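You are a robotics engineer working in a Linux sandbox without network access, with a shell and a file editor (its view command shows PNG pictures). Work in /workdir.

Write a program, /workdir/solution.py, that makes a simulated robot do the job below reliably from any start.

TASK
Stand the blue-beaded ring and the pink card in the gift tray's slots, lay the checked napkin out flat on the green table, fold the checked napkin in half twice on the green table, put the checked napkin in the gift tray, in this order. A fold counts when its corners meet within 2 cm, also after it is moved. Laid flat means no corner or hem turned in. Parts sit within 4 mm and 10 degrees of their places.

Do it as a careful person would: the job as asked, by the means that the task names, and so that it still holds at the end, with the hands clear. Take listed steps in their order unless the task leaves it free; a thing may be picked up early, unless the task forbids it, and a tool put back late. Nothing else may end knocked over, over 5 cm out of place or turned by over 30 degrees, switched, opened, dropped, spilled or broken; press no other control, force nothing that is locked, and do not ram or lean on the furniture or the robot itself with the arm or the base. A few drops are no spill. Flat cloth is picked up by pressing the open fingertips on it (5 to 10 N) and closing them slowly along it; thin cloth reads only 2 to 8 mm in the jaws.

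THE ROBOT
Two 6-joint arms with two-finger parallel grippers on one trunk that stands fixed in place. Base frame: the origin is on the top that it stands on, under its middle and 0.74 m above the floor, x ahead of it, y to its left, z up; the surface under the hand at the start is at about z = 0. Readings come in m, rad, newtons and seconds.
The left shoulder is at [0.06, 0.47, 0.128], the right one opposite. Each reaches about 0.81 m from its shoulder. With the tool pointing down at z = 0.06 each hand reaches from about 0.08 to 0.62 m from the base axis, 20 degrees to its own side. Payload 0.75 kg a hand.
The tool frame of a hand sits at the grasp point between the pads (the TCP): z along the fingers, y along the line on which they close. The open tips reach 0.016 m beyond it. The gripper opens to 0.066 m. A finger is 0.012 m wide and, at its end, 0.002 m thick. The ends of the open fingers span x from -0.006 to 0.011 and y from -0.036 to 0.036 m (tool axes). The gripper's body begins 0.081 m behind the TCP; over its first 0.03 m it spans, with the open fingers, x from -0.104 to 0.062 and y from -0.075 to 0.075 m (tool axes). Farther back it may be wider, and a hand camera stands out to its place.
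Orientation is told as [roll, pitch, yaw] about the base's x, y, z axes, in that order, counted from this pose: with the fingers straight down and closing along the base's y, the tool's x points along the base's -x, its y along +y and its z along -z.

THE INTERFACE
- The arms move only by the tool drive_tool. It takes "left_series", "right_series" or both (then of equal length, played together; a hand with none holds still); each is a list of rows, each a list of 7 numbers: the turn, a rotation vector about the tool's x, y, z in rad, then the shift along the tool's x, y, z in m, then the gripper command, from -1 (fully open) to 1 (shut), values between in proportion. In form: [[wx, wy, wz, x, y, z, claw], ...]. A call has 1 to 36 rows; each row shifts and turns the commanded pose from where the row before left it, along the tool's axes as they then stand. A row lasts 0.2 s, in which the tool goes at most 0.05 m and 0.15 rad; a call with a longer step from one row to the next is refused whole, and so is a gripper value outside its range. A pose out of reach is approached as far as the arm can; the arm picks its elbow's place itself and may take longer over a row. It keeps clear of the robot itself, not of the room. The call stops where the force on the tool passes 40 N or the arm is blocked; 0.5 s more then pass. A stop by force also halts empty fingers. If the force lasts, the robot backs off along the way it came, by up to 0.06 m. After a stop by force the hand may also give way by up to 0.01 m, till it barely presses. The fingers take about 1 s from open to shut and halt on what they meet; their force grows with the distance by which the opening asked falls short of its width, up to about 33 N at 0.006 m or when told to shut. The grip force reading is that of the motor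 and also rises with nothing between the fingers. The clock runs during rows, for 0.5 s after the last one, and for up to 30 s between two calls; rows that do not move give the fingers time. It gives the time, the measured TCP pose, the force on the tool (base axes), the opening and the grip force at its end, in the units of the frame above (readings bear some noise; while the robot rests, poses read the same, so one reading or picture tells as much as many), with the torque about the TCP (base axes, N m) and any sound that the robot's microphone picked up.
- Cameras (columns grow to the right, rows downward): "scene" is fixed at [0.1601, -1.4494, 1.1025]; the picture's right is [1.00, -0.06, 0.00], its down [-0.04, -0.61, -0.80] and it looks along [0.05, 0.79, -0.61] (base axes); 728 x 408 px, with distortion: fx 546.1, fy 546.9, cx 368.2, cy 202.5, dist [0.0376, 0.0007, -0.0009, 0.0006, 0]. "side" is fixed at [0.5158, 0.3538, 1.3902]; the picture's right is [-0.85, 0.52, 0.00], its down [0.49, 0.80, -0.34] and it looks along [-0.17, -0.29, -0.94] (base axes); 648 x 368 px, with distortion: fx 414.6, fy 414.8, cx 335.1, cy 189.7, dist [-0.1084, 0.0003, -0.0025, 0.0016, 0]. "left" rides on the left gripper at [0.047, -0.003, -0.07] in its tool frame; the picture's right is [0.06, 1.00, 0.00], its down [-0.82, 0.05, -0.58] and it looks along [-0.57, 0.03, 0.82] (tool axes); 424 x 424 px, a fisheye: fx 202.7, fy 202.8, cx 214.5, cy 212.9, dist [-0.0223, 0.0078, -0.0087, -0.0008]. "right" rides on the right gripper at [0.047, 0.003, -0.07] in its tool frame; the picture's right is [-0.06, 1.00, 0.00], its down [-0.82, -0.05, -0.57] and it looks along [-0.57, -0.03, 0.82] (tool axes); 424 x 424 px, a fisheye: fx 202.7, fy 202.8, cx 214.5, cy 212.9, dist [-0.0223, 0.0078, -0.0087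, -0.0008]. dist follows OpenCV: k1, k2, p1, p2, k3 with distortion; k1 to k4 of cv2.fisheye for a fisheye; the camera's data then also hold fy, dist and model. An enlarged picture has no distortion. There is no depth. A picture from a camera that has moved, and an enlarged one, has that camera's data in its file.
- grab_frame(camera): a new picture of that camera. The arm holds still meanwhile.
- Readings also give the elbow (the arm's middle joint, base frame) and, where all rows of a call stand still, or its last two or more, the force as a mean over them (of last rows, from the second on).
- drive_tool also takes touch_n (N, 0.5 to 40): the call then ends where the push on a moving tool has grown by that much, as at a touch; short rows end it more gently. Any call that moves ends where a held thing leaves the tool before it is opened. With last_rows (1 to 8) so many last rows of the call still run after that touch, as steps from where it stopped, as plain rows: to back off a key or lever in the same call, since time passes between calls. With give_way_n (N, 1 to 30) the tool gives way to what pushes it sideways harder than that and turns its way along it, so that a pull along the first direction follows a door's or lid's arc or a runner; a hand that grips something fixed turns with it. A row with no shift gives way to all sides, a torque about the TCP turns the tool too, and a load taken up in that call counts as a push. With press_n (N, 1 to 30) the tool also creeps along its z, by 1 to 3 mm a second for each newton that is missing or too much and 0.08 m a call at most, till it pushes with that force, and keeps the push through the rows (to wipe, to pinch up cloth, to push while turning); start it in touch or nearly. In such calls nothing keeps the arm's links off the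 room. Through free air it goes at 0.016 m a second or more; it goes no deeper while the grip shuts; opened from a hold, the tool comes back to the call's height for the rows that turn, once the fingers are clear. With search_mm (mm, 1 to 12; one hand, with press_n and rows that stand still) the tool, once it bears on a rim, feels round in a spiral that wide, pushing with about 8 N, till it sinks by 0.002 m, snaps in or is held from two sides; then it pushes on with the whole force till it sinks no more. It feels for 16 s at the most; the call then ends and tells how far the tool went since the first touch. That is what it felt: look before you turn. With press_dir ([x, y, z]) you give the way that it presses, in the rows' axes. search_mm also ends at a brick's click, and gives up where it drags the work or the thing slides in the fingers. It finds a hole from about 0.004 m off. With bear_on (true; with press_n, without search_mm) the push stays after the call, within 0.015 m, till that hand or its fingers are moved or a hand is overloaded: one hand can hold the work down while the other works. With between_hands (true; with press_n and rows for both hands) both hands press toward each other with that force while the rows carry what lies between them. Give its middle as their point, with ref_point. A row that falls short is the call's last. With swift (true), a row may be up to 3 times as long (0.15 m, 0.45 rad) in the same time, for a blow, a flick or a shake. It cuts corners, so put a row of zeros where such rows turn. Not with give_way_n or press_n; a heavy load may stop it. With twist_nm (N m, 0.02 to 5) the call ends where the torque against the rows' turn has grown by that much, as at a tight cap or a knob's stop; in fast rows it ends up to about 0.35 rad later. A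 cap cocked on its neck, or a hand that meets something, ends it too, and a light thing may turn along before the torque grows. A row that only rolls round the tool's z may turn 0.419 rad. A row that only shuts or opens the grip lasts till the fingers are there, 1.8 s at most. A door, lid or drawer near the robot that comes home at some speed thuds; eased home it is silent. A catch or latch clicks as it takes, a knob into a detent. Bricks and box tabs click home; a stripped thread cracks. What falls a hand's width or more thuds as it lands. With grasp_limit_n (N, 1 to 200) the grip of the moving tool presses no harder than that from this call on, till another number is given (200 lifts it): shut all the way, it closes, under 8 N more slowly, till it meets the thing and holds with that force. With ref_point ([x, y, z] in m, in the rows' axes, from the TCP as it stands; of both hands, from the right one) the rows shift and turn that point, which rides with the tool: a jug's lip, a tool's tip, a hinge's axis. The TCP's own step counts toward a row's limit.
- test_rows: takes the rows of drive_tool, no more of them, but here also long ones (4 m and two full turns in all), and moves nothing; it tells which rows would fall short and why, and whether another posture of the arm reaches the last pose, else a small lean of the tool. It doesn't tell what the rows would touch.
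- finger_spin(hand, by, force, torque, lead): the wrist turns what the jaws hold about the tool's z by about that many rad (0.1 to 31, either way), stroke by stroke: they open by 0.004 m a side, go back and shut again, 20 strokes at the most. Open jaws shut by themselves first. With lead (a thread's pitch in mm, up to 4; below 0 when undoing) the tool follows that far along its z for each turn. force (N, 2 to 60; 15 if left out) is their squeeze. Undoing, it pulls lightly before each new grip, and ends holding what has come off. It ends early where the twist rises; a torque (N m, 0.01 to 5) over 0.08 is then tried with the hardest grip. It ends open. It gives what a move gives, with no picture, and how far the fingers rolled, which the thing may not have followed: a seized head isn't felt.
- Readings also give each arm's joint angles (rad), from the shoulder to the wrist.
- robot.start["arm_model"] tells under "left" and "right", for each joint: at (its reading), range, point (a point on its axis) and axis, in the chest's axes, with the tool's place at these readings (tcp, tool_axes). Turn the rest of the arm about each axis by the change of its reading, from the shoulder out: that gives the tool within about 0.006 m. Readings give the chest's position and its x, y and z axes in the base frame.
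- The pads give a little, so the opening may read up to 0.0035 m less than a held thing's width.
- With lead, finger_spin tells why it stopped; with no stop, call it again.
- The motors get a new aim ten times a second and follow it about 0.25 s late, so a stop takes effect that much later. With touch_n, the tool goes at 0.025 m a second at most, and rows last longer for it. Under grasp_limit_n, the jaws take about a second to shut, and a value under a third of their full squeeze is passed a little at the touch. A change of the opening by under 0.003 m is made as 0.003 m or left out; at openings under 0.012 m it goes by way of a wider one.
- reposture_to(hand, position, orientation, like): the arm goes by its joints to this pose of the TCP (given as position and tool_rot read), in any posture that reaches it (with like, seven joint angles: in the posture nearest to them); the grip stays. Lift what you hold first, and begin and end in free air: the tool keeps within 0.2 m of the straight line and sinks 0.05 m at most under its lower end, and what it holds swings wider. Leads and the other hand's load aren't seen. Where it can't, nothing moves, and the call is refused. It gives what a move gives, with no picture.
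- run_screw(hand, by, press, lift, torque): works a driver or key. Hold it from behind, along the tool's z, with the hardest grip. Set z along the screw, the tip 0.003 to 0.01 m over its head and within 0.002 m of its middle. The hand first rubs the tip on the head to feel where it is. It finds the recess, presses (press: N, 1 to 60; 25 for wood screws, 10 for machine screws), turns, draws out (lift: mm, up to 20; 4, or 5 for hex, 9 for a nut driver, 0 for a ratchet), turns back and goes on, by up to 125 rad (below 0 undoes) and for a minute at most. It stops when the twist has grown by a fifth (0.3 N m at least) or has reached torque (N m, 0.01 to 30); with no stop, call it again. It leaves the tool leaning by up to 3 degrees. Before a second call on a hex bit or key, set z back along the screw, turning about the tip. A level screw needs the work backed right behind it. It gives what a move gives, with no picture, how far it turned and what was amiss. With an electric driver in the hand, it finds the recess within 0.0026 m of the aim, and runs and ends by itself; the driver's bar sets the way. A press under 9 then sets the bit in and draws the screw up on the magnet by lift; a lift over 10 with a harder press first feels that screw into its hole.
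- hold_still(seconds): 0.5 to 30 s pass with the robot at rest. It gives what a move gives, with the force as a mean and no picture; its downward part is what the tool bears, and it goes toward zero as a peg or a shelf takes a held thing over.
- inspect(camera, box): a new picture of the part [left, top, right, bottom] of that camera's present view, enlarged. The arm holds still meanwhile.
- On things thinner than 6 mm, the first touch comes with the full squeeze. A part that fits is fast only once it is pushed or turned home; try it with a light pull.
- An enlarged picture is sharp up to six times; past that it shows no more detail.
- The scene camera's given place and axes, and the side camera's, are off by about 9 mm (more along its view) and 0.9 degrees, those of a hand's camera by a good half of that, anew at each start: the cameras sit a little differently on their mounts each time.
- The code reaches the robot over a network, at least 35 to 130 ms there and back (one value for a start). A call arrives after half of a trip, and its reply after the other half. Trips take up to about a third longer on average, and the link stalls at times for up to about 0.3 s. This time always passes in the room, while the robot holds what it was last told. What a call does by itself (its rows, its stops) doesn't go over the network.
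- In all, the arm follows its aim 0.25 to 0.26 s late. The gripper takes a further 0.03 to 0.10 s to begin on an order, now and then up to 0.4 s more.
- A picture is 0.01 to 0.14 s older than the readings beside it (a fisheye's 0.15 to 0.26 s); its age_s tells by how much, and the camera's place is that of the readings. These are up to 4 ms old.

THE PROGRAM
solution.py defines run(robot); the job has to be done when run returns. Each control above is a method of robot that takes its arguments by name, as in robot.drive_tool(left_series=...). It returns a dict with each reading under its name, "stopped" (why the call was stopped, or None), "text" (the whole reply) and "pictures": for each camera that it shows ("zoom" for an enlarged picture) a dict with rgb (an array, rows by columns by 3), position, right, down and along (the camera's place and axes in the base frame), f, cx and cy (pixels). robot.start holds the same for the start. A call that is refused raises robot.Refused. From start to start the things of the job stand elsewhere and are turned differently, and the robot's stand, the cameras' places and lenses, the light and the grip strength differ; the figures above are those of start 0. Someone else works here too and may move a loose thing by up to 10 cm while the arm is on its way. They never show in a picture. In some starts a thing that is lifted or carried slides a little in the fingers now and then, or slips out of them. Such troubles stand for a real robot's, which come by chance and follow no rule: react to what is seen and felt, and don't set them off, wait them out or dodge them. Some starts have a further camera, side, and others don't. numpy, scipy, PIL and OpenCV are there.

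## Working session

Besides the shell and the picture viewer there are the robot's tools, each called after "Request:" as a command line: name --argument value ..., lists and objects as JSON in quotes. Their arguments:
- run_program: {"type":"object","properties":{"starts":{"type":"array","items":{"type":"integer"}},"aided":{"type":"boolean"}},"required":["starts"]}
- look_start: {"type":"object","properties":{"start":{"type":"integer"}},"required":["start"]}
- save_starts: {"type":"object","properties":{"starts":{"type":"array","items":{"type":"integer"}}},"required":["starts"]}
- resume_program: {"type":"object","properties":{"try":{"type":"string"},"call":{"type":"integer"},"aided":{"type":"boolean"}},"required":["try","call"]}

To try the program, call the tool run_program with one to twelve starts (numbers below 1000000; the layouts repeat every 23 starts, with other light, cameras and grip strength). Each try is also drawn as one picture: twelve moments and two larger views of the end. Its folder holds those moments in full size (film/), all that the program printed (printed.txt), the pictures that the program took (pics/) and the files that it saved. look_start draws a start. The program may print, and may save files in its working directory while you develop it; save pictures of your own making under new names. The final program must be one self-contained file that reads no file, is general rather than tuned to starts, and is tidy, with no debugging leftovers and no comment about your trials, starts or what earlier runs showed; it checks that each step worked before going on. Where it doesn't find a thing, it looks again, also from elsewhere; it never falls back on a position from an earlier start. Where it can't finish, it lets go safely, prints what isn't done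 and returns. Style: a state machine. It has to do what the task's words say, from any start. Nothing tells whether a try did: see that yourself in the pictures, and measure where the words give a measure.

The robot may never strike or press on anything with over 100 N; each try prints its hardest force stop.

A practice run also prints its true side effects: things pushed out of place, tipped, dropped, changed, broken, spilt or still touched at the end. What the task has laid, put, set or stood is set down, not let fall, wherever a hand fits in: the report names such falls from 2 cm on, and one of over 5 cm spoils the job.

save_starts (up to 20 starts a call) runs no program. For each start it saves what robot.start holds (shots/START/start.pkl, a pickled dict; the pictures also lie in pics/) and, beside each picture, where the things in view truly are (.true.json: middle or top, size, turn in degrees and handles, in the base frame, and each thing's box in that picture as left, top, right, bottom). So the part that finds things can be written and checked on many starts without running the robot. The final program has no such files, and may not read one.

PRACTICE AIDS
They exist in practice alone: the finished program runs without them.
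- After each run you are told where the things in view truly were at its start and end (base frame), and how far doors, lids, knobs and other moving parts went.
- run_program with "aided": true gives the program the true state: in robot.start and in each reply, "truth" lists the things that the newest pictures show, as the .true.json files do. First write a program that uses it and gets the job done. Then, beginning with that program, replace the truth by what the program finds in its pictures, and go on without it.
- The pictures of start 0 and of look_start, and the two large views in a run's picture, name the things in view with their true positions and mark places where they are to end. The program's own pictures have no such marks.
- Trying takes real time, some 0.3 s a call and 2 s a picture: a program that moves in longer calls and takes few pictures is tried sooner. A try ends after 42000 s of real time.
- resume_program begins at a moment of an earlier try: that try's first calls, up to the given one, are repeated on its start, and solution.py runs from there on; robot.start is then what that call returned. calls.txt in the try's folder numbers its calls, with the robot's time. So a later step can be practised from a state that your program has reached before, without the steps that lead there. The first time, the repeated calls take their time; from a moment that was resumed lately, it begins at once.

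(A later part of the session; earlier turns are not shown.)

```bash
cd /workdir; cat src/e_body.py
```

```text
from d_calib import *

# ---------------------------------------------------------------------------- motion

ROW_SHIFT, ROW_TURN, ROWS = 0.038, 0.125, 36    # longest row that is planned, and rows in a call
CEILING = 0.075                                 # hands that travel keep above this
ARM_BASE = np.array([0.1, 0.08])                # radius and height of the room that an arm's base takes

Box = namedtuple("Box", "centre yaw size top")
Choice = namedtuple("Choice", "cost pose q")


def box_distance(box, points):
    local = (points - at_height(box.centre, 0)) @ rot(box.yaw * Z)
    return outside(np.abs(local) - [box.size[0] / 2, box.size[1] / 2, box.top])


class Room:
    """What the arms have to keep clear of. Walls may rise from the table's far and left edges."""

    def __init__(self, shoulders):
        self.shoulders = shoulders
        self.table = np.array([0.0, 0.72, 0.57, 0.07, 0.6])
        self.frames, self.homes = {}, {}    # of the loose things: where they are, and where they were first grasped
        self.boxes = {"mast": Box(-0.02 * X, 0.0, (0.09, 0.045), 1.0),
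                      "mast's foot": Box(np.zeros(3), 0.0, (0.1, 0.1), 0.1)}

    def distance(self, points, skip=()):
        """How far points are from the walls and the things on the table."""
        gaps = [self.table[1 + k] - 0.005 - points @ heading(self.table[0] + k * np.pi / 2) for k in (0, 1)]
        gaps += [drum_distance(shoulder, ARM_BASE, points) for shoulder in self.shoulders]
        return np.min(gaps + [box_distance(box, points) for name, box in self.boxes.items() if name not in skip], axis=0)

    def on_table(self, points):
        """How far points are inside the table's edges."""
        return np.min([self.table[1 + k] - points @ heading(self.table[0] + k * np.pi / 2) for k in range(4)], axis=0)

    def clearance(self, balls, floor=0.0, skip=()):
        """Least gap of an arm's balls to the room; its fingers may touch the table, but no raised floor."""
        centres, radii = balls
        above = (centres[:, 2] - radii - floor)[:None if floor else Arm.SOLID]
        return min((self.distance(centres, skip) - radii).min(), above.min())


def gap_between(balls, others):
    return (norm(balls[0][:, None] - others[0]) - balls[1][:, None] - others[1]).min()


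class Body:
    """Moves both arms by poses that the hands truly are to have, and takes pictures."""

    def __init__(self, robot):
        self.robot = robot
        self.left, self.right = self.arms = [Arm(robot.start, name) for name in ("left", "right")]
        self.room = Room([arm.shoulder for arm in self.arms])
        self.greens = {}

    def other(self, arm):
        return self.right if arm is self.left else self.left

    def note(self, reply):
        for arm in self.arms:
            arm.read(reply)
        return reply

    def synchronise(self, arm):
        """Make the arm's commanded pose known, by sending it to where it is."""
        p, R = arm.reading
        turn = Rotation.from_matrix(R @ DOWN).as_euler("xyz")
        arm.take_reading_as_command()
        self.note(self.robot.reposture_to(hand=arm.name, position=(p - R @ TIP).tolist(),
                                          orientation=turn.tolist(), like=np.insert(arm.q, 2, 0.0).tolist()))

    def clearance(self, postures, floor=0.0, skip=()):
        """Least gap of the arms at these joint angles to the room and to the other arm."""
        balls = {arm: arm.balls(postures.get(arm, arm.goal)) for arm in self.arms}
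        gaps = [self.room.clearance(balls[arm], floor, skip) for arm in postures]
        return min(gaps if "arms" in skip else gaps + [gap_between(*balls.values()) - 0.01])

    def ranked(self, arm, poses, costs=None, skip=()):
        """Those poses that the arm has reach and room for, with their cost and joint angles, easiest first."""
        choices = []
        for pose, cost in zip(poses, np.zeros(len(poses)) if costs is None else costs):
            q = arm.solve(pose)
            room = -1 if q is None else self.room.clearance(arm.balls(q), skip=skip)
            if room > 0.003:
                cost += (np.exp(-room / 0.015) + np.exp(-arm.margin(q) / 0.15) + 0.5 * (1 + pose.R[2, 2])
                         + 0.05 * norm(q - arm.goal) + 0.03 * q[5] ** 2)
                choices.append(Choice(cost, pose, q))
        return sorted(choices, key=lambda choice: choice.cost)

    def play(self, tracks, free=True, **options):
        """Run tracks, each a list of joint angles and openings; a short one waits at its end."""
        series = {arm: [] for arm in tracks}
        for i in range(max(len(track) for track in tracks.values())):
            steps = {arm: (arm.command, *arm.order(*track[min(i, len(track) - 1)])) for arm, track in tracks.items()}
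            parts = max(rows_between(old, new, 0.047, 0.145) for old, new, _ in steps.values())
            for arm, (old, new, claw) in steps.items():
                poses = [blend(old, new, k / parts) for k in range(parts + 1)]
                series[arm] += [drive_row(a, b, claw) for a, b in zip(poses, poses[1:])]
        for first in range(0, max(map(len, series.values())), ROWS):
            reply = self.note(self.robot.drive_tool(
                **{arm.name + "_series": rows[first:first + ROWS] for arm, rows in series.items()}, **options))
            if reply["stopped"] or "approached as far as" in reply["text"]:
                for arm in tracks:
                    arm.push = np.zeros(3)
                    arm.berth += 0.005 * ("the robot's body" in reply["text"])
                    self.synchronise(arm)
                why = reply["stopped"] or "a row fell short"
                raise Lost(why) if "left the tool" in why else Stopped(why)
        for arm in tracks if free else ():
            arm.learn()

    def plan(self, paths, starts, step=ROW_SHIFT, skip=()):
        """Joint angles, row by row, that take the hands in straight lines through equally long lists of poses."""
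        corners = {arm: [arm.pose_at(starts[arm])] + list(path) for arm, path in paths.items()}
        least = min(0.0, self.clearance(starts, skip=skip) - 0.002)
        rows = [starts]
        for k in range(min(map(len, paths.values()))):
            count = max(rows_between(*corner[k:k + 2], step, ROW_TURN) for corner in corners.values())
            for t in np.arange(1, count + 1) / count:
                poses = {arm: blend(*corner[k:k + 2], t) for arm, corner in corners.items()}
                rows.append({arm: arm.solve(pose, rows[-1][arm]) for arm, pose in poses.items()})
                if any(q is None for q in rows[-1].values()) or self.clearance(rows[-1], skip=skip) < least:
                    raise NoWay(f"no way through {[pose.p.round(2).tolist() for pose in poses.values()]}")
        return {arm: [row[arm] for row in rows[1:]] for arm in paths}

    def run(self, plans, widths=None, rest=0, **options):
        self.play({arm: [(q, (widths or {}).get(arm, arm.width)) for q in plan + plan[-1:] * rest]
                   for arm, plan in plans.items()}, **options)

    def follow(self, paths, step=ROW_SHIFT, skip=(), **options):
        self.run(self.plan(paths, {arm: arm.goal for arm in paths}, step, skip), **options)

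    def move(self, poses, **options):
        self.follow({arm: [pose] for arm, pose in poses.items()}, **options)

    def swing(self, stops):
        """Joint angles, row by row, that pass through these postures with each joint at an even pace."""
        rows = []
        for a, b in zip(stops, stops[1:]):
            ways = [[arm.pose_at(q) for q in np.linspace(a[arm], b[arm], 7)] for arm in a]
            pace = max(max(norm(v.p - u.p) / ROW_SHIFT, norm(rotvec(v.R @ u.R.T)) / ROW_TURN)
                       for way in ways for u, v in zip(way, way[1:]))
            count = max(1, int(np.ceil(6 * pace)))
            rows += [{arm: a[arm] + (b[arm] - a[arm]) * (i + 1) / count for arm in a} for i in range(count)]
        return rows

    def detours(self, starts, ends):
        """Lists of postures to pass through, the simplest first."""
        def raised(postures, by, apart):
            found = {arm: arm.solve(arm.upright(pose.p + by * Z + apart * arm.side * Y, yaw_of(pose.R)), q)
                     for arm, q in postures.items() for pose in [arm.pose_at(q)]}
            return {arm: postures[arm] if q is None else q for arm, q in found.items()}

        yield []
        lifts = [(raised(starts, *way), raised(ends, *way)) for way in ((0.06, 0), (0.06, 0.1), (0.15, 0))]
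        for first, last in lifts:
            yield from ([first], [last], [first, last])
            for arm in starts if len(starts) > 1 else ():
                yield [first, {**first, arm: last[arm]}, last]
        aside = {arm: np.r_[arm.parked[:5], (starts[arm][5] + ends[arm][5]) / 2] for arm in starts}
        for (first, _), (_, last) in itertools.product(lifts[1:], repeat=2):
            for arm in starts:
                yield [first, {**first, arm: aside[arm]}, {**last, arm: aside[arm]}, last]
            yield [first, aside, last]
        rng = np.random.default_rng(0)
        for _ in range(60):
            via = {arm: (first[arm] + last[arm]) / 2 + rng.normal(0, 0.35, 6) * [1, 1, 1, 0.5, 1, 1] for arm in starts}
            if all(arm.margin(q) > 0 for arm, q in via.items()):
                yield from ([via], [first, via, last])

    def travel(self, postures, widths=None, rest=1, skip=()):
        """Take the arms to these joint angles by a way that is well clear of everything."""
        starts = {arm: arm.goal for arm in postures}
        at_start, at_end = (self.clearance(stop, CEILING, skip) - 0.003 for stop in (starts, postures))
        for vias in self.detours(starts, postures):
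            rows = self.swing([starts, *vias, postures])
            if all(self.clearance(row, CEILING, skip) > min(0.02, at_start + 0.003 * i,
                                                            at_end + 0.003 * (len(rows) - 1 - i))
                   for i, row in enumerate(rows)):
                return self.run({arm: [row[arm] for row in rows] for arm in postures}, widths, rest)
        raise NoWay("no free way for the arms")

    def alone(self, arm, q):
        """Postures for this arm at q, with the other one out of the way."""
        return {arm: q, self.other(arm): self.other(arm).parked}

    def settle(self, poses, tolerance=0.001, tries=3, skip=()):
        """Move in free air, and correct till the fingertips are within a tolerance."""
        for _ in range(tries):
            poses = {arm: pose for arm, pose in poses.items() if norm(arm.pose.p - pose.p) > tolerance}
            if poses:
                self.move(poses, rest=1, skip=skip)

    def bear_down(self, arms, force):
        """From just above, lower the fingertips till they sink no more, and press with this force."""
        for arm in arms:
            arm.push = -force * Z
        for _ in range(10):
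            heights = {arm: arm.pose.p[2] for arm in arms}
            self.play({arm: [(arm.goal, arm.width)] * 2 for arm in arms}, free=False)
            arms = [arm for arm in arms if heights[arm] - arm.pose.p[2] > 0.0008]
            if not arms:
                return
            for arm in arms:
                sunk = shifted(arm.chain(arm.goal)[0], (arm.pose.p[2] - heights[arm]) * Z)
                arm.goal = arm.invert(sunk, arm.goal)[0]
        raise Trouble("the fingertips found nothing to bear on")

    def grip(self, widths, pace=None, **options):
        """Set the openings; with a pace, by about so much in each row."""
        count = 1 if pace is None else max(1, int(max(abs(w - arm.width) for arm, w in widths.items()) / pace))
        self.play({arm: [(arm.goal + 0.0003 * ((count - 1 - i) % 2), arm.width + (w - arm.width) * (i + 1) / count)
                         for i in range(count)] for arm, w in widths.items()}, free=False, **options)

    def look(self, arm):
        data = self.robot.grab_frame(camera=arm.name)["pictures"][arm.name]
        return Picture(arm, data, self.greens.get(arm))

    def zoom(self, arm, point, radius):
        """An enlarged picture of a ball around a point."""
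        view = View(self.robot.start["pictures"][arm.name], arm.camera_at(arm.q))
        half = view.focal[0] * min(np.arctan2(radius, norm(point - view.p)), 0.64)
        box = np.clip(view.project(point) + [[-half], [half]], 0, 2 * view.centre.min())
        data = self.robot.inspect(camera=arm.name, box=[int(v) for v in box.ravel()])["pictures"]["zoom"]
        return Picture(arm, data, self.greens.get(arm))


# Tips' x, y (toward the arm's own side) and z, the tool's yaw (inward) and lean, and the lean's bearing.
SURVEY = {"left": [(0.38, 0.33, 0.24, 0.3, 0.0, 0.3), (0.33, 0.34, 0.18, -0.9, 0.0, 0.0),
                   (0.36, 0.25, 0.16, 0.9, -0.3, 0.9), (0.30, 0.22, 0.20, 2.3, -0.1, 0.9),
                   (0.24, 0.12, 0.17, 2.6, 0.2, 2.0), (0.33, 0.00, 0.20, 1.5, 0.35, 1.2),
                   (0.42, -0.08, 0.15, 1.3, 0.75, 1.0), (0.27, -0.12, 0.16, 1.0, 0.7, 1.2)],
          "right": [(0.36, 0.16, 0.22, 0.9, 0.3, 0.9), (0.27, 0.14, 0.17, 2.4, 0.0, 0.9),
                    (0.26, 0.36, 0.24, 0.0, -0.2, 0.5), (0.38, 0.30, 0.14, -0.7, 0.0, 0.0),
                    (0.31, 0.32, 0.17, 0.9, -0.35, 0.6), (0.45, 0.36, 0.19, 0.1, -0.1, 0.3),
                    (0.33, 0.42, 0.20, -1.4, 0.2, -0.8), (0.42, 0.42, 0.13, 2.0, 0.3, 1.5)]}


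def survey(body, higher):
    """Pictures of the table from a round of postures, raised by so much."""
    pictures = []
    for stop in zip(*(SURVEY[arm.name] for arm in body.arms)):
        postures = {}
        for arm, (x, y, z, yaw, lean, toward) in zip(body.arms, stop):
            postures[arm] = arm.solve(Pose(np.array([x, arm.side * y, z + higher]),
                                           attitude(-arm.side * yaw, lean, -arm.side * toward)))
        body.travel(postures, widths=dict.fromkeys(body.arms, OPEN))
        pictures += [body.look(arm) for arm in body.arms]
    return pictures
```

```bash
cd /workdir; cat src/g_cloth.py
```

```text
from f_map import *

# ---------------------------------------------------------------------------- handling the napkin

HOVER = 0.08
TOUCH = 0.005               # height of fingertips that just touch the cloth
DEEP_BITE = 0.048           # the jaws' opening for a pinch through all layers
BENCH = np.array([0.34, 0.0, 0.0])                      # where both hands work with ease
WORK = Box(np.array([0.38, 0.01, 0.0]), 0.0, (0.52, 0.42), 1.0)     # what the napkin sweeps over
V = dict(stretch=0.3, clasp_z=0.012, clasp_w=0.05, ridge=0.032, stroke2=0.015, stow_inset=0.04, stow_bite=0.054, stow_tilt=0.08)  # dev


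def overview(body, centre):
    """Look at the table round a point, with each hand that gets near enough."""
    postures, lookers = {arm: arm.parked for arm in body.arms}, []
    for arm in body.arms:
        poses, costs = [], []
        for out, aside, z in itertools.product((0, 0.05, 0.1, 0.17, 0.25, 0.35), (0.14, 0.2), (0.3, 0.34)):
            near = at_height(centre, z) + arm.side * aside * Y
            tip = near + out * unit(at_height(arm.shoulder - near, 0))
            aim = at_height(centre, 0) + arm.side * 0.05 * Y - tip
            poses.append(Pose(tip, attitude(bearing(tip - arm.shoulder), np.arctan2(norm(aim[:2]), z), bearing(aim))))
            costs.append(2 * norm(aim[:2]))
        for choice in body.ranked(arm, poses, costs):
            if body.clearance({**postures, arm: choice.q}) > 0.02:
                postures[arm] = choice.q
                lookers.append(arm)
                break
    body.travel(postures, widths=dict.fromkeys(body.arms, OPEN))
    return [body.look(arm) for arm in lookers]


def see_napkin(body, near):
    """The napkin from above. It is looked for round a point first, and then all over the table."""
    for place in (near, BENCH, BENCH + 0.33 * Y, BENCH - 0.33 * Y, BENCH - 0.25 * X):
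        try:
            top = TopView(overview(body, place), body.room)
        except Unseen:
            continue
        return top if norm(top.middle - place) < 0.12 else TopView(overview(body, top.middle), body.room)
    raise Trouble("the napkin is nowhere to be seen")


def level_choices(body, arm, tip, yaws, costs):
    """Poses at a point that have both fingertips level, easiest first."""
    out = tip - arm.shoulder
    ways = [(Pose(tip, attitude(yaw, lean)), cost) for yaw, cost in zip(yaws, costs)
            for lean in np.arange(-0.75, 0.76, 0.15) if lean * np.cos(yaw - bearing(out)) > -0.2 or norm(out[:2]) < 0.45]
    return body.ranked(arm, *zip(*ways), skip=["bed"])


def pinch_choices(body, arm, grip, askew=(0, 0.25, -0.25)):
    turns, width = np.tile(askew, 2), arm.width
    arm.width = DEEP_BITE
    choices = level_choices(body, arm, at_height(grip.p, TOUCH),
                            grip.across + np.repeat([0.5, -0.5], len(askew)) * np.pi + turns, 1.5 * np.abs(turns))
    arm.width = width
    return choices


def compatible(body, choices):
    """A choice for each of one or two hands, such that the arms keep apart; with their cost, easiest first."""
    balls = {arm: [arm.balls(choice.q) for choice in choices[arm]] for arm in choices}
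    sets = []
    for picks in itertools.product(*(zip(choices[arm], balls[arm]) for arm in choices)):
        chosen, hulls = zip(*picks)
        gap = gap_between(*hulls) - 0.012 if len(hulls) > 1 else 1.0
        if gap > 0:
            sets.append((sum(choice.cost for choice in chosen) + np.exp(-gap / 0.02), dict(zip(choices, chosen))))
    return sorted(sets, key=lambda option: option[0])


def hovering(arm, pose, height=HOVER):
    above = shifted(pose, height * Z)
    return above if arm.solve(above) is not None else arm.upright(above.p, yaw_of(pose.R))


def holds_cloth(arm):
    return arm.cargo is None and arm.width < 0.001 and arm.gap > 0.0007


def approach(body, poses, bite):
    """Take the hands to above these poses, any other hand out of the way."""
    postures = {arm: arm.solve(hovering(arm, poses[arm])) if arm in poses else arm.parked for arm in body.arms}
    body.travel(postures, widths=dict.fromkeys(poses, bite))


def press(body, poses, force):
    """Lower the open fingertips onto the cloth at these poses."""
    body.move({arm: shifted(pose, 0.01 * Z) for arm, pose in poses.items()}, step=0.025, rest=1, skip=["bed"])
    body.move(poses, step=0.008, rest=1, free=False, skip=["bed"])
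    body.bear_down(list(poses), force)
    LOG('press', poses)


def lift(body, arms, by=0.018):
    """Raise the shut jaws a little, and make sure that they hold the cloth."""
    for arm in arms:
        arm.push = np.zeros(3)
    body.move({arm: shifted(arm.aim, by * Z) for arm in arms}, step=0.004, free=False, skip=["bed"])
    LOG('lifted', arms)
    if not all(map(holds_cloth, arms)):
        raise Trouble("a pinch came up empty")


def pinch(body, poses, bite=BITE):
    """Pinch the cloth up at these poses."""
    approach(body, poses, bite)
    press(body, poses, 4)
    body.grip(dict.fromkeys(poses, 0.0), pace=0.006)
    LOG('shut', poses)
    lift(body, list(poses))


def work_jaws(body, ways, width):
    """Open or shut the jaws, slowly; of each hand only the finger that lies toward its way moves."""
    count = max(1, int(max(abs(width - arm.width) for arm in ways) / 0.007))
    widths = {arm: np.linspace(arm.width, width, count + 1)[1:] for arm in ways}
    paths = {arm: [shifted(arm.aim, way * (w - arm.width) / 2) for w in widths[arm]] for arm, way in ways.items()}
    plans = body.plan(paths, {arm: arm.goal for arm in ways}, skip=["bed"])
    body.play({arm: list(zip(plans[arm], widths[arm])) for arm in ways}, free=False)


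def withdraw(body, arms, width=None):
    """Raise the hands off the cloth: straight up, or else back along their fingers."""
    for arm in arms:
        arm.push = np.zeros(3)
    for clear in (hovering, lambda arm, pose: backed(pose, HOVER), lambda arm, pose: arm.upright(pose.p + HOVER * Z, yaw_of(pose.R), 0.4)):
        try:
            return body.follow({arm: [shifted(arm.aim, 0.015 * Z), clear(arm, shifted(arm.aim, 0.005 * Z))] for arm in arms},
                               step=0.025, skip=["bed"], widths=width and dict.fromkeys(arms, width))
        except NoWay:
            continue
    raise NoWay("the hands can't be raised")


def release(body, arms):
    body.grip(dict.fromkeys(arms, DEEP_BITE), pace=0.008)
    withdraw(body, arms)


def lean_of(pose):
    """The lean that attitude() takes to give a pose with level fingertips."""
    return np.arctan2(pose.R[:, 2] @ heading(yaw_of(pose.R)), -pose.R[2, 2])


def slide(body, grips, goal, turn, height=TOUCH, widen=0.0):
    """Press the open fingertips on the cloth, and slide it along the table till their middle is at a goal.

    On the way the hands turn round their middle, and move apart by a share of their distance."""
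    middle = np.mean([grip.p for grip in grips.values()], axis=0)

    def tip(arm, t):
        return at_height(middle + t * (goal - middle) + (1 + t * widen) * rot(t * turn * Z) @ (grips[arm].p - middle), height)

    for _, firsts in compatible(body, {arm: pinch_choices(body, arm, grip)[:12] for arm, grip in grips.items()})[:16]:
        yaws = {arm: yaw_of(first.pose.R) for arm, first in firsts.items()}
        for _, lasts in compatible(body, {arm: level_choices(body, arm, tip(arm, 1), [yaws[arm] + turn], [0.0]) for arm in grips})[:2]:
            paths = {arm: [Pose(tip(arm, t), attitude(yaws[arm] + t * turn, (1 - t) * lean_of(firsts[arm].pose) + t * lean_of(last.pose)))
                           for t in np.linspace(0, 1, 7)] for arm, last in lasts.items()}
            try:
                body.plan(paths, {arm: first.q for arm, first in firsts.items()}, skip=["arms"] * (len(grips) == 1))
            except NoWay:
                continue
            starts = {arm: path[0] for arm, path in paths.items()}
            approach(body, starts, DEEP_BITE if len(grips) > 1 else OPEN)
            press(body, starts, 4)
            body.follow({arm: [shifted(pose, (arm.aim.p[2] - height) * Z) for pose in path[1:]] for arm, path in paths.items()},
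                        step=0.012, free=False)
            LOG('slid')
            return withdraw(body, list(grips))
    raise NoWay("the hands can't slide the napkin there")


def lower_cloth(body, arms):
    """Bring hands that hold the cloth down to the table: straight down, or else toward the bench."""
    for other in set(body.arms) - set(arms):
        body.travel({other: other.parked})
    offset = at_height(BENCH - np.mean([arm.pose.p for arm in arms], axis=0), 0)
    for share in (0.0, 0.5, 1.0):
        try:
            return body.move({arm: arm.upright(at_height(arm.pose.p + share * offset, 0.015), yaw_of(arm.pose.R), 0.3)
                              for arm in arms}, step=0.025, free=False, skip=["bed"])
        except NoWay:
            continue


def carried(ways, least=0.0, spacing=0.08):
    """Upright poses along equally long lists of points and yaws, one list for each arm."""
    paths = {arm: [] for arm in ways}
    for k in range(len(next(iter(ways.values()))) - 1):
        count = int(max(norm(way[k + 1][0] - way[k][0]) for way in ways.values()) / spacing) + 1
        for arm, way in ways.items():
            (a, u), (b, v) = way[k:k + 2]
            paths[arm] += [arm.upright(a + (b - a) * t, u + (v - u) * t, least) for t in np.arange(1, count + 1) / count]
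    return paths


def staleness(point, used):
    """How near a point is to places where pinches led nowhere."""
    return sum(np.exp(-(norm((point - other)[:2]) / 0.035) ** 2) for other in used)


def trail_lines(body, arm):
    """Where the far corner of a trailed napkin may come to lie, and the way it is trailed; best first."""
    x, y, angle = np.array(list(itertools.product(np.arange(0.2, 0.56, 0.03), np.arange(-0.12, 0.13, 0.03),
                                                  np.arange(0, 2 * np.pi, 0.15)))).T
    tails, alongs = np.c_[x, y, 0 * x], np.c_[np.cos(angle), np.sin(angle), 0 * x]
    covered = (tails[:, None] + np.array([0, 0.13, 0.13, 0.28, 0.28, 0.45])[:, None] * alongs[:, None]
               + np.array([0, 0.11, -0.11, 0.07, -0.07, 0])[:, None] * np.cross(Z, alongs)[:, None])
    cost = (20 * np.maximum(0.035 - body.room.distance(covered).min(1), 0)
            + 8 * np.maximum(norm((covered[:, -1] - arm.shoulder)[:, :2]) - 0.58, 0)
            + 8 * np.maximum(norm((tails - arm.shoulder)[:, :2]) - 0.55, 0)
            + 8 * np.maximum(0.15 - covered[..., 0].min(1), 0) + 4 * norm(tails + 0.08 * alongs - [0.31, 0, 0]))
    return [(tails[i], alongs[i]) for i in np.argsort(cost)[:3]]


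def plan_trail(body, top, used):
    """A pinch, and a path that lifts the napkin by it and trails it out across the table."""
    lines = {arm: trail_lines(body, arm) for arm in body.arms}
    for corner in sorted(top.corners(), key=lambda corner: 0.15 * staleness(corner.p - 0.04 * corner.outward, used)
                         - norm(corner.p - top.middle) - 0.1 * corner.true):
        grips = (Grip(corner.p - bite * corner.outward, bearing(corner.outward) + turn)
                 for bite in np.arange(0.03, 0.09, 0.004) for turn in (np.pi / 2, 0))
        grip = next(filter(top.has_room, grips), None)
        for arm in sorted(body.arms, key=lambda arm: norm(corner.p - arm.shoulder) - 0.2 * arm.side) if grip else ():
            for choice, (tail, along) in itertools.product(pinch_choices(body, arm, grip)[:6], lines[arm]):
                yaw = yaw_of(choice.pose.R)
                last = yaw + wrap(bearing(along) - bearing(corner.outward))
                over = at_height((grip.p + top.middle) / 2, 0.2)
                way = [(at_height(grip.p, 0.03), yaw), (over, yaw), (at_height(top.middle, 0.47), (3 * yaw + last) / 4),
                       (at_height(tail - 0.03 * along, 0.49), last), (at_height(tail + 0.03 * along, 0.4), last),
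                       (at_height(tail + 0.4 * along, 0.03), last), (at_height(tail + 0.43 * along, TOUCH + 0.003), last)]
                path = carried({arm: way})
                try:
                    body.plan(path, {arm: choice.q}, 0.08, skip=["arms", "bed"])
                    return {arm: choice.pose}, path
                except NoWay:
                    continue
    raise Trouble("no corner of the napkin is within reach")


class Lay:
    """Lifts the napkin by two points and lays it down behind the hands.

    The hands come down on either side of the point edge, with the cloth trailing toward back. They start
    run behind that point. So much cloth as hang is below them, and is dragged from its first touch on."""

    def __init__(self, body, choices, middle, turn, edge, back, hang, run, roll=0.0):
        self.body, self.edge, self.back, self.roll = body, edge, back, roll
        self.poses = {arm: choice.pose for arm, choice in choices.items()}
        left, right = (self.poses[arm].p for arm in body.arms)
        self.span, angle, start = norm(left - right), bearing(left - right), (left + right) / 2
        self.yaws = {arm: yaw_of(pose.R) - angle for arm, pose in self.poses.items()}
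        self.square, high = angle + turn, 1.25 * hang + 0.025
        aloft = at_height(edge + 0.5 * run * back, high)
        self.up = [(start + 0.02 * Z, angle), (at_height((start + middle) / 2, 0.5 * hang), angle),
                   (at_height((middle + aloft) / 2, high - 0.05), angle + turn / 2), (aloft, self.square)]
        self.down = self.up[-1:] + [(at_height(edge + share * run * back, z), self.square) for share, z in (
            (0.88, high), (0.96, high - 0.01), (0.99, high - 0.025), (1.0, hang + 0.035), (0.985, hang + 0.029),
            (0.95, hang + 0.023), (0.89, hang + 0.013), (0.65, 0.9 * hang), (0.42, 0.68 * hang), (0.2, 0.025 + 0.27 * hang))]
        plans = body.plan(self.abreast(self.up, self.span), {arm: choice.q for arm, choice in choices.items()}, 0.08)
        self.descent(self.span, {arm: plan[-1] for arm, plan in plans.items()}, 0.08)

    def abreast(self, stops, span):
        """Paths of both hands, a span apart, through a list of their middle and the bearing from right to left."""
        return carried({arm: [(middle + arm.side * span / 2 * heading(angle), self.yaws[arm] + angle)
                              for middle, angle in stops] for arm in self.body.arms}, 0.45 if span < 0.24 else 0.0)

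    def descent(self, span, starts, step):
        """Joint angles that lay the cloth down, and end with the leading fingertips on the table."""
        body = self.body
        ends = {arm: level_choices(body, arm, self.edge + (TOUCH + 0.001) * Z + arm.side * span / 2 * heading(self.square),
                                   [self.yaws[arm] + self.square], [0.0]) for arm in body.arms}
        for _, choices in compatible(body, ends)[:4]:
            paths = self.abreast(self.down, span)
            for arm, choice in choices.items():
                end = Pose(choice.pose.p, rot(self.roll * np.cross(self.back, Z)) @ choice.pose.R)
                paths[arm] += [shifted(end, z * Z + behind * self.back) for behind, z in ((0.015, 0.022), (-0.004, 0.01), (0, 0))]
            try:
                plans = body.plan(paths, starts, step)
                body.plan({arm: [shifted(path[-1], -(0.047 if self.roll else 0.03) * self.back)] for arm, path in paths.items()},
                          {arm: plan[-1] for arm, plan in plans.items()}, step)
                return plans
            except NoWay:
                continue
        raise NoWay("the hands can't lay the napkin down there")

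    def apart(self):
        return norm(self.body.left.pose.p - self.body.right.pose.p)

    def draw_taut(self):
        """Part the hands till the cloth holds them back; returns how far apart they then are."""
        for span in np.arange(self.span + 0.014, 1.3 * SIDE, 0.014):
            self.body.follow(self.abreast(self.up[-1:] * 2, span), step=0.004, free=False)
            if span - self.apart() > 0.008:
                return self.apart()
        raise Trouble("the napkin is not held by both hands")

    def run(self, stretch):
        self.body.follow(self.abreast(self.up, self.span), step=0.033, rest=1)
        span = self.draw_taut() if stretch else self.span + 0.002
        LOG('taut', self.span, span, self)
        self.body.run(self.descent(span, {arm: arm.goal for arm in self.body.arms}, 0.028), rest=1, free=False)
        LOG('laid')

    def let_go(self, width, stroke):
        """Open the jaws with the rear fingers staying put, and stroke the pinched cloth over forward."""
        body = self.body
        work_jaws(body, dict.fromkeys(body.arms, -self.back), width)
        body.move({arm: shifted(arm.aim, -stroke * self.back) for arm in body.arms}, step=0.008, free=False)
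        withdraw(body, body.arms)


def first_lay(options):
    """The cheapest of several lays, given by cost and arguments, that the arms can carry out; or None."""
    for _, arguments in sorted(options, key=lambda option: option[0])[:14]:
        try:
            return Lay(*arguments)
        except NoWay:
            continue
    return None


def plan_spread(body, grips, middle):
    """A lay by a hem: toward the robot where the hem can be turned that way, as the hands then have the longer run."""
    options = []
    for ends in (grips, grips[::-1]):
        turn = wrap(np.pi / 2 - bearing(ends[0].p - ends[1].p))
        back = np.sign(np.cross(heading(ends[0].across), ends[0].p - ends[1].p)[2]) * X
        edge, run = (BENCH - 0.115 * X, 0.42) if back[0] > 0 else (BENCH + 0.13 * X, 0.36)
        if abs(turn) < 2.0:
            pairs = compatible(body, {arm: pinch_choices(body, arm, grip)[:14] for arm, grip in zip(body.arms, ends)})
            options += [(cost + 0.3 * abs(turn) - back[0], (body, choices, middle, turn, edge, back, 0.29, run, 0.14))
                        for cost, choices in pairs[:7]]
    return first_lay(options)


def spread(body, lay):
    """Lift the napkin by a hem, draw it taut and lay it out; returns where the hands let go."""
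    pinch(body, lay.poses)
    lay.run(stretch=lay.span < V['stretch'])
    body.bear_down(body.arms, 4)
    ends = [arm.pose.p for arm in body.arms]
    lay.let_go(BITE, 0.02)
    return ends


def fold_grips(corners, along, inset):
    """Grips at the middles of those two sides of the napkin that run about along a direction."""
    k = np.argmax(np.abs(unit(np.roll(corners, -1, 0) - corners)[:2] @ along))
    a, b, c, d = np.roll(corners, -k, 0)
    first, second = (a + b) / 2, (c + d) / 2
    inward = unit(second - first)
    return [Grip(first + inset * inward, bearing(b - a)), Grip(second - inset * inward, bearing(c - d))]


def lay_fold(body, lay, stroke):
    """Lift the pinched napkin so that it hangs in halves, and lay it down so."""
    lay.run(stretch=False)
    body.settle({arm: shifted(arm.aim, 0.003 * Z) for arm in body.arms}, 0.0015, 1)
    lay.let_go(0.03, stroke)


def fold_first(body, corners):
    """Fold the flat napkin by the middles of two sides; its open edge comes to face away from the robot."""
    options, grips = [], fold_grips(corners, X, 0.013)
    for ends in (grips, grips[::-1]):
        turn = wrap(np.pi / 2 - bearing(ends[0].p - ends[1].p), np.pi)
        pairs = compatible(body, {arm: pinch_choices(body, arm, grip, [0])[:14] for arm, grip in zip(body.arms, ends)})
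        options += [(cost + 5 * x, (body, choices, corners.mean(0), turn, x * X, X, 0.146, 0.27))
                    for cost, choices in pairs[:3] for x in (0.24, 0.27)]
    lay = first_lay(options)
    if lay is None:
        raise NoWay("the napkin can't be folded where it lies")
    pinch(body, lay.poses, DEEP_BITE)
    lay_fold(body, lay, 0.03)


def fold_second(body, edge, spine):
    """Fold the halved napkin by the middles of its open edge, on the left, and of its spine.

    A pinch from above takes only the upper layer of an open edge. So the right hand first pushes both
    layers up into a ridge, and the left hand clasps that. The last fold comes to face the robot."""
    left, right, inward = body.left, body.right, unit(spine - edge)
    clasp, ridge, far = (Pose(at_height(point + inset * inward, z), attitude(bearing(inward), lean)) for point, inset, z, lean in (
        (edge, 0.014, V['clasp_z'], 0.72), (edge, 0.06, TOUCH + 0.002, -0.55), (spine, -0.014, TOUCH + 0.002, -0.3)))
    choices = {arm: body.ranked(arm, [pose]) for arm, pose in ((left, clasp), (right, far))}
    if not all(choices.values()):
        raise NoWay("the napkin can't be folded where it lies")
    lay = Lay(body, {arm: found[0] for arm, found in choices.items()}, (edge + spine) / 2, wrap(-np.pi / 2 - bearing(inward)),
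              np.array([0.25, 0.0, 0.004]), X, 0.146, 0.22)
    ready = shifted(clasp, -0.04 * inward)
    approach(body, {left: ready, right: ridge}, 0.064)
    body.move({left: ready, right: shifted(ridge, 0.025 * Z)}, step=0.025, widths={left: V['clasp_w']}, rest=1)
    press(body, {right: ridge}, 12)
    body.grip({right: V['ridge']}, pace=0.006)
    LOG('cloth', 'ridge')
    body.move({left: clasp}, step=0.008, rest=1)
    body.grip({left: 0.0}, pace=0.01)
    LOG('cloth', 'clasped')
    right.push = np.zeros(3)
    body.follow({right: [shifted(ridge, 0.025 * Z), shifted(far, 0.025 * Z)]}, step=0.02, widths={right: DEEP_BITE})
    press(body, {right: far}, 4)
    body.grip({right: 0.0}, pace=0.006)
    LOG('shut', [right])
    lift(body, body.arms, 0.014)
    LOG('cloth', 'both')
    lay_fold(body, lay, V['stroke2'])


def folds_of(top):
    """How often the napkin is neatly folded in half, to judge by its outline; None if it is not neat."""
    corners, strays = top.quad()
    sides = norm(np.roll(corners, -1, 0) - corners)
    long, short = sorted((sides[::2], sides[1::2]), key=lambda pair: -pair.sum())
    whole, half = (0.322, 0.36), (0.15, 0.181)
    for folds, ranges in enumerate(((whole, whole), (whole, half), (half, half))):
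        if strays < 0.011 and all(low < pair.min() and pair.max() < high for pair, (low, high) in zip((long, short), ranges)):
            return folds
    return None


def lies_in(top, bed):
    """Whether the folded napkin lies within the tray's bed, no larger than it was."""
    size = cv2.minAreaRect(top.outline[:, :2].astype(np.float32))[1]
    return box_distance(bed._replace(top=1.0), top.outline).max() < -0.002 and 0.11 < min(size) and max(size) < 0.19


def stow(body, fold, out, bed):
    """Take the folded napkin by the middle of its last fold, which faces out, and draw it over the tray's rim.

    One finger keeps all layers pinned while the other one pushes the fold up against it, and later lets it down."""
    arm, forward = body.right, heading(bed.yaw - np.pi / 2)
    inset, bite = V['stow_inset'], V['stow_bite']
    for choice in pinch_choices(body, arm, Grip(fold + (bite / 2 - inset) * out, bearing(out)), [0])[:6]:
        yaw = yaw_of(choice.pose.R)
        last, held = yaw + wrap(bearing(forward) - bearing(out)), fold - inset * out
        rest = Pose(at_height(bed.centre + (0.085 - inset) * forward, 0.018), attitude(last))
        way = [(at_height(held, 0.03), yaw), (at_height(held + 0.04 * out, 0.06), yaw)] + [
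            (at_height(bed.centre + along * forward, z), last) for along, z in ((-0.08, 0.06), (-0.02, 0.05))]
        path = {arm: carried({arm: way})[arm] + [shifted(rest, 0.008 * Z), rest]}
        try:
            body.plan(path, {arm: choice.q}, 0.08, skip=["arms", "bed"])
        except NoWay:
            continue
        tilt = rot(V['stow_tilt'] * np.cross(Z, out))
        start = {arm: Pose(choice.pose.p + 0.003 * Z, tilt @ choice.pose.R)}
        approach(body, start, bite)
        press(body, start, 6)
        work_jaws(body, {arm: out}, 0.0)
        LOG('shut', start)
        LOG('cloth', 'taken')
        lift(body, [arm])
        body.follow(path, step=0.02, free=False, skip=["bed"])
        LOG('cloth', 'drawn')
        body.bear_down([arm], 3)
        work_jaws(body, {arm: forward}, bite)
        return withdraw(body, [arm])
    raise NoWay("the folded napkin can't be brought to the tray from there")
```

```bash
cd /workdir; cat src/i_job.py
```

```text
from h_parts import *

# ---------------------------------------------------------------------------- the job

BENCH_SIDE = np.array([0.19, 0.26, 0.0])        # round here the things are looked for first

# A state may be entered so often; after a trouble in it the job goes on in the fallback state.
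State = namedtuple("State", "visits fallback")
STATES = {"survey": State(3, "survey"),
          "ring": State(14, "ring"),
          "card": State(10, "card"),
          "stand_back": State(5, "stand_back"),
          "clear_table": State(4, "clear_table"),
          "inspect_napkin": State(70, "inspect_napkin"),
          "flatten": State(45, "inspect_napkin"),
          "first_fold": State(10, "inspect_napkin"),
          "place_napkin": State(30, "inspect_napkin"),
          "second_fold": State(8, "inspect_napkin"),
          "stow_napkin": State(6, "inspect_napkin"),
          "block_back": State(5, "block_back")}
STEPS = ["stand the ring in its slot", "stand the card in its slot", "lay the napkin out flat",
         "fold the napkin twice", "put the napkin in the tray"]


class Job:
    """The job as a state machine. Each state is a method that does a step and returns the next state."""

    def __init__(self, robot):
        self.body = Body(robot)
        self.room, self.left, self.right = self.body.room, self.body.left, self.body.right
        self.visits = Counter()
        self.done = 0               # of the STEPS
        self.unsure = set()         # things to look for anew before they are handled
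        self.tray = None            # its x, y and yaw
        self.napkin = BENCH         # where it was last seen or laid
        self.top = None             # its last view
        self.folds = 0              # begun since it last lay flat
        self.facing = X             # the way that its open edge faces, or else its last fold
        self.used = []              # places of the last pinches

    def run(self, state="survey"):
        while state and self.visits[state] < STATES[state].visits:
            self.visits[state] += 1
            LOG('state', state)
            try:
                state = getattr(self, state)()
            except (Trouble, self.body.robot.Refused) as trouble:
                print(f"{state}: {trouble}")
                LOG('trouble', trouble)
                self.recover(trouble)
                state = STATES[state].fallback
        self.finish()

    # ------------------------------------------------------------------------ states

    def survey(self):
        """Calibrate the arms and their cameras on the table and the tray, and find the things."""
        body, room = self.body, self.room
        for arm in body.arms:
            body.synchronise(arm)
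        pictures = survey(body, 0.02 * (self.visits["survey"] - 1))
        tray = guess_tray(pictures)
        if tray is None:
            raise Trouble("the tray is not in view")
        table, tray, miss = calibrate(body.arms, pictures, tray)
        LOG('calibrated', table, tray, miss)
        if miss > 0.6:
            raise Trouble("the pictures don't agree")
        room.table = table
        self.note_tray(tray)
        body.greens = {arm: np.median([p.green for p in pictures if p.arm is arm], axis=0) for arm in body.arms}
        pictures = [picture for picture in pictures if picture.arm is self.left]
        for name in ("ring", "full stand", "block"):
            frame = spot(room, name, pictures, BENCH_SIDE, 0.5)
            if frame is None:
                find(body, name, BENCH_SIDE)
            else:
                note_place(room, name, frame)
        room.boxes.pop("napkin", None)
        heap = TopView(pictures, room, 0.02)
        centre, size, degrees = cv2.minAreaRect(heap.outline[:, :2].astype(np.float32))
        self.napkin = heap.middle
        room.boxes["napkin"] = Box(at_height(centre, 0), np.radians(degrees), size, 0.08)
        return "ring"

    def ring(self):
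        """One move of the ring: onto its foot, to the right hand, or into its slot."""
        body, slot = self.body, self.slot("ring")
        frame, places = self.locate("ring"), hand_over_places(self.room, "ring")
        if has_fallen(frame):
            arms = sorted(body.arms, key=lambda arm: norm(frame.p - arm.shoulder))
            if not any(bring(body, arm, "fallen ring", places) for arm in arms):
                raise Trouble("the fallen ring is out of reach")
            return "ring"
        slot = None if self.is_far(frame) else slot_in(body, self.right, "ring", slot)
        if slot is None:
            if not any(bring(body, self.left, name, places) for name in ("ring", "cornered ring")):
                raise Trouble("the ring is out of reach")
            return "ring"
        seen = measure(body, self.right, "ring", shifted(slot, SLOT_FLOOR * Z), LOOSE)
        if seen is None:
            raise Trouble("the ring is not in its slot")
        note_place(self.room, "ring", seen)
        if not is_seated(seen, slot):
            return "ring"
        self.done = 1
        return "card"

    def card(self):
        """One move of the card: in its stand to the right hand, or from there into its slot."""
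        body, slot = self.body, self.slot("card")
        far = self.right.cargo is None and self.is_far(self.locate("card"))
        slot = None if far else slot_in(body, self.right, "card", slot)
        if slot is None:
            if not bring(body, self.left, "full stand", hand_over_places(self.room, "stand")):
                nudge_stand(body, self.left)
            return "card"
        seen = card_in_slot(body, self.right, slot)
        if seen is None or not is_seated(seen, slot):
            raise Trouble("the card is not in its slot")
        self.done = 2
        return "stand_back"

    def stand_back(self):
        return "clear_table" if self.put_back("stand") else "stand_back"

    def clear_table(self):
        """Move the ring's block aside if the napkin would sweep over it."""
        self.unsure.add("block")
        frame = self.locate("block")
        if box_distance(WORK, rectangle(frame.p, bearing(frame.R[:, 0]), BLOCK.size, 0.0)).min() < 0.005:
            if not any(bring(self.body, arm, "block", places_aside(self.room, frame)) for arm in self.body.arms):
                raise Trouble("the block is out of reach")
            return "clear_table"
        del self.room.boxes["napkin"]
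        return "inspect_napkin"

    def inspect_napkin(self):
        """See how the napkin lies, and go on from there."""
        top = self.top = see_napkin(self.body, self.napkin)
        self.napkin, folds = top.middle, folds_of(top)
        LOG('napkin', top, folds)
        if self.folds == 2 and lies_in(top, self.room.boxes["bed"]):
            self.done = 5
            return "block_back"
        if folds is None or folds > self.folds or box_distance(WORK, top.outline).max() > 0.1:
            self.done = 2
            return "flatten"
        self.done = 3 + folds // 2
        if folds == 0:
            return "first_fold"
        near, far = top.across(self.facing)
        self.facing, (centre, facing) = unit(near - far), self.station()
        if norm((near + far)[:2] / 2 - centre[:2]) > 0.03 or self.facing @ facing < 0.985:
            return "place_napkin"
        return "second_fold" if folds == 1 else "stow_napkin"

    def flatten(self):
        """Spread the napkin by the likeliest hem; if none shows, trail it out by a corner."""
        body, top, used = self.body, self.top, self.used
        self.folds = 0
        hems = [hem._replace(merit=hem.merit - 0.3 * sum(staleness(grip.p, used) for grip in hem.grips))
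                for hem in (top.hems() if top.area > 0.036 else [])]
        for hem in sorted(hems, key=lambda hem: -hem.merit)[:6]:
            lay = hem.merit > 0.55 and plan_spread(body, hem.grips, top.middle)
            if lay:
                LOG('hem', hem)
                self.used = used[-4:] + [grip.p for grip in hem.grips]
                self.used, self.napkin = spread(body, lay), BENCH
                return "inspect_napkin"
        poses, path = plan_trail(body, top, used)
        LOG('trail', poses)
        self.used = used[-4:] + [pose.p for pose in poses.values()]
        pinch(body, poses)
        self.napkin = BENCH
        body.follow(path, step=0.033, free=False, skip=["bed"])
        release(body, list(poses))
        self.used = []
        return "inspect_napkin"

    def first_fold(self):
        self.folds = 0
        fold_first(self.body, self.top.quad()[0])
        self.folds, self.facing, self.napkin = 1, X, BENCH
        return "inspect_napkin"

    def place_napkin(self):
        """Slide the folded napkin round to where it is handy for its next step."""
        middle, (centre, facing) = np.mean(self.top.across(self.facing), axis=0), self.station()
        turn, along = np.clip(wrap(bearing(facing) - bearing(self.facing)), -1.7, 1.7), np.cross(Z, self.facing)
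        if self.folds == 1:
            along *= np.sign(along @ (Y - X))
            grips = {arm: Grip(middle + 0.11 * arm.side * along, bearing(self.facing)) for arm in self.body.arms}
        else:
            grips = {self.right: Grip(middle, bearing(along))}
        slide(self.body, grips, centre, turn, TOUCH + 0.003 * self.folds)
        self.facing, self.napkin = rot(turn * Z) @ self.facing, centre
        return "inspect_napkin"

    def second_fold(self):
        fold_second(self.body, *self.top.across(self.facing))
        self.folds, self.facing = 2, -X
        return "inspect_napkin"

    def stow_napkin(self):
        self.note_tray(find_tray(self.body, self.tray))
        bed = self.room.boxes["bed"]
        stow(self.body, self.top.across(self.facing)[0], self.facing, bed)
        self.napkin = bed.centre
        return "inspect_napkin"

    def block_back(self):
        return None if self.put_back("block") else "block_back"

    # ------------------------------------------------------------------------ helpers of the states

    def note_tray(self, tray):
        self.tray = tray
        self.room.boxes.update({name: in_tray(tray, box) for name, box in TRAY_PARTS.items()})

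    def slot(self, name):
        if "tray" in self.unsure:
            self.note_tray(find_tray(self.body, self.tray))
            self.unsure.remove("tray")
        return frame_of(in_tray(self.tray, SLOTTED[name]))

    def locate(self, name):
        """A thing's frame; after a trouble it is looked for anew."""
        place = ITEMS[name].place
        if place in self.unsure:
            find(self.body, name, self.room.frames[place].p)
            self.unsure.remove(place)
        return self.room.frames[place]

    def is_far(self, frame):
        """Whether a thing is better brought nearer than taken by the right hand where it stands."""
        return norm((frame.p - self.right.shoulder)[:2]) > 0.6

    def is_home(self, name):
        home = self.room.homes.get(name)
        off = home and compose(inverse(home), self.room.frames[name])
        return home is None or (norm(off.p) < 0.043 and off.R[0, 0] > 0.94)

    def put_back(self, name):
        """Stand a block where it was first grasped, or as near as a hand gets; tells whether it is seen there."""
        if not self.is_home(name):
            self.locate(name)
            goals = places_near(self.room.homes[name])
            arm = next((arm for arm in self.body.arms if bring(self.body, arm, name, goals)), None)
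            seen = arm and measure(self.body, arm, name, self.room.frames[name])
            if not seen:
                raise Trouble(f"the {name} is not back in its place")
            note_place(self.room, name, seen)
        return self.is_home(name)

    def station(self):
        """Where the folded napkin is to lie for its next step, and the way that it is to face."""
        bed = self.room.boxes["bed"]
        toward = heading(bed.yaw - np.pi / 2)
        return (BENCH - 0.01 * X, Y) if self.folds == 1 else (bed.centre - 0.3 * toward, toward)

    def attempt(self, action, *arguments):
        """Do something that may fail without further harm; tells whether it worked."""
        try:
            action(*arguments)
            return True
        except (Trouble, self.body.robot.Refused) as trouble:
            LOG('trouble', trouble)
            print(f"while letting go: {trouble}")
            return False

    def recover(self, trouble, keep_card=True):
        """Set down what the hands hold, and raise them. A card is kept, as it can't be picked off the table."""
        body = self.body
        self.unsure |= {"ring", "stand", "block"} | ({"tray"} if "slot" in str(trouble) else set())
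        for arm in body.arms:
            if not isinstance(trouble, (Stopped, NoWay)):
                arm.push = np.zeros(3)
            if arm.cargo and (isinstance(trouble, Lost) or arm.gap < arm.cargo.grasp.width - 0.006):
                name, arm.cargo, frame = arm.cargo.name, None, compose(arm.pose, arm.cargo.held)
                if name != "card":
                    note_place(self.room, name, level(frame, 0.0))
            if arm.cargo and not (keep_card and arm.cargo.name == "card"):
                self.attempt(carry, body, arm, hand_over_places(self.room, arm.cargo.name))
                self.attempt(put_down, body, arm)
        holders = [arm for arm in body.arms if holds_cloth(arm)]
        for arm in body.arms:
            if arm.cargo is None and arm not in holders and arm.pose.p[2] < 0.1:
                self.attempt(body.grip, {arm: max(arm.width, DEEP_BITE)})
                self.attempt(withdraw, body, [arm])
        if holders:
            self.napkin = at_height(holders[0].pose.p, 0)
            self.attempt(lower_cloth, body, holders)
            self.attempt(release, body, holders)

    def finish(self):
        """Let go, put back what was moved aside, clear the hands and tell what is not done."""
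        if self.done < len(STEPS):
            self.recover(Trouble("giving up"), keep_card=False)
            for name in ("stand", "block") if self.done > 1 else ():
                self.attempt(self.put_back, name)
        self.attempt(self.body.travel, {arm: arm.parked for arm in self.body.arms})
        left = STEPS[self.done:] + [f"put the {name} back" for name in ("stand", "block") if not self.is_home(name)]
        print("Not done: " + "; ".join(left) + "." if left else "All done.")


def run(robot):
    Job(robot).run()
```

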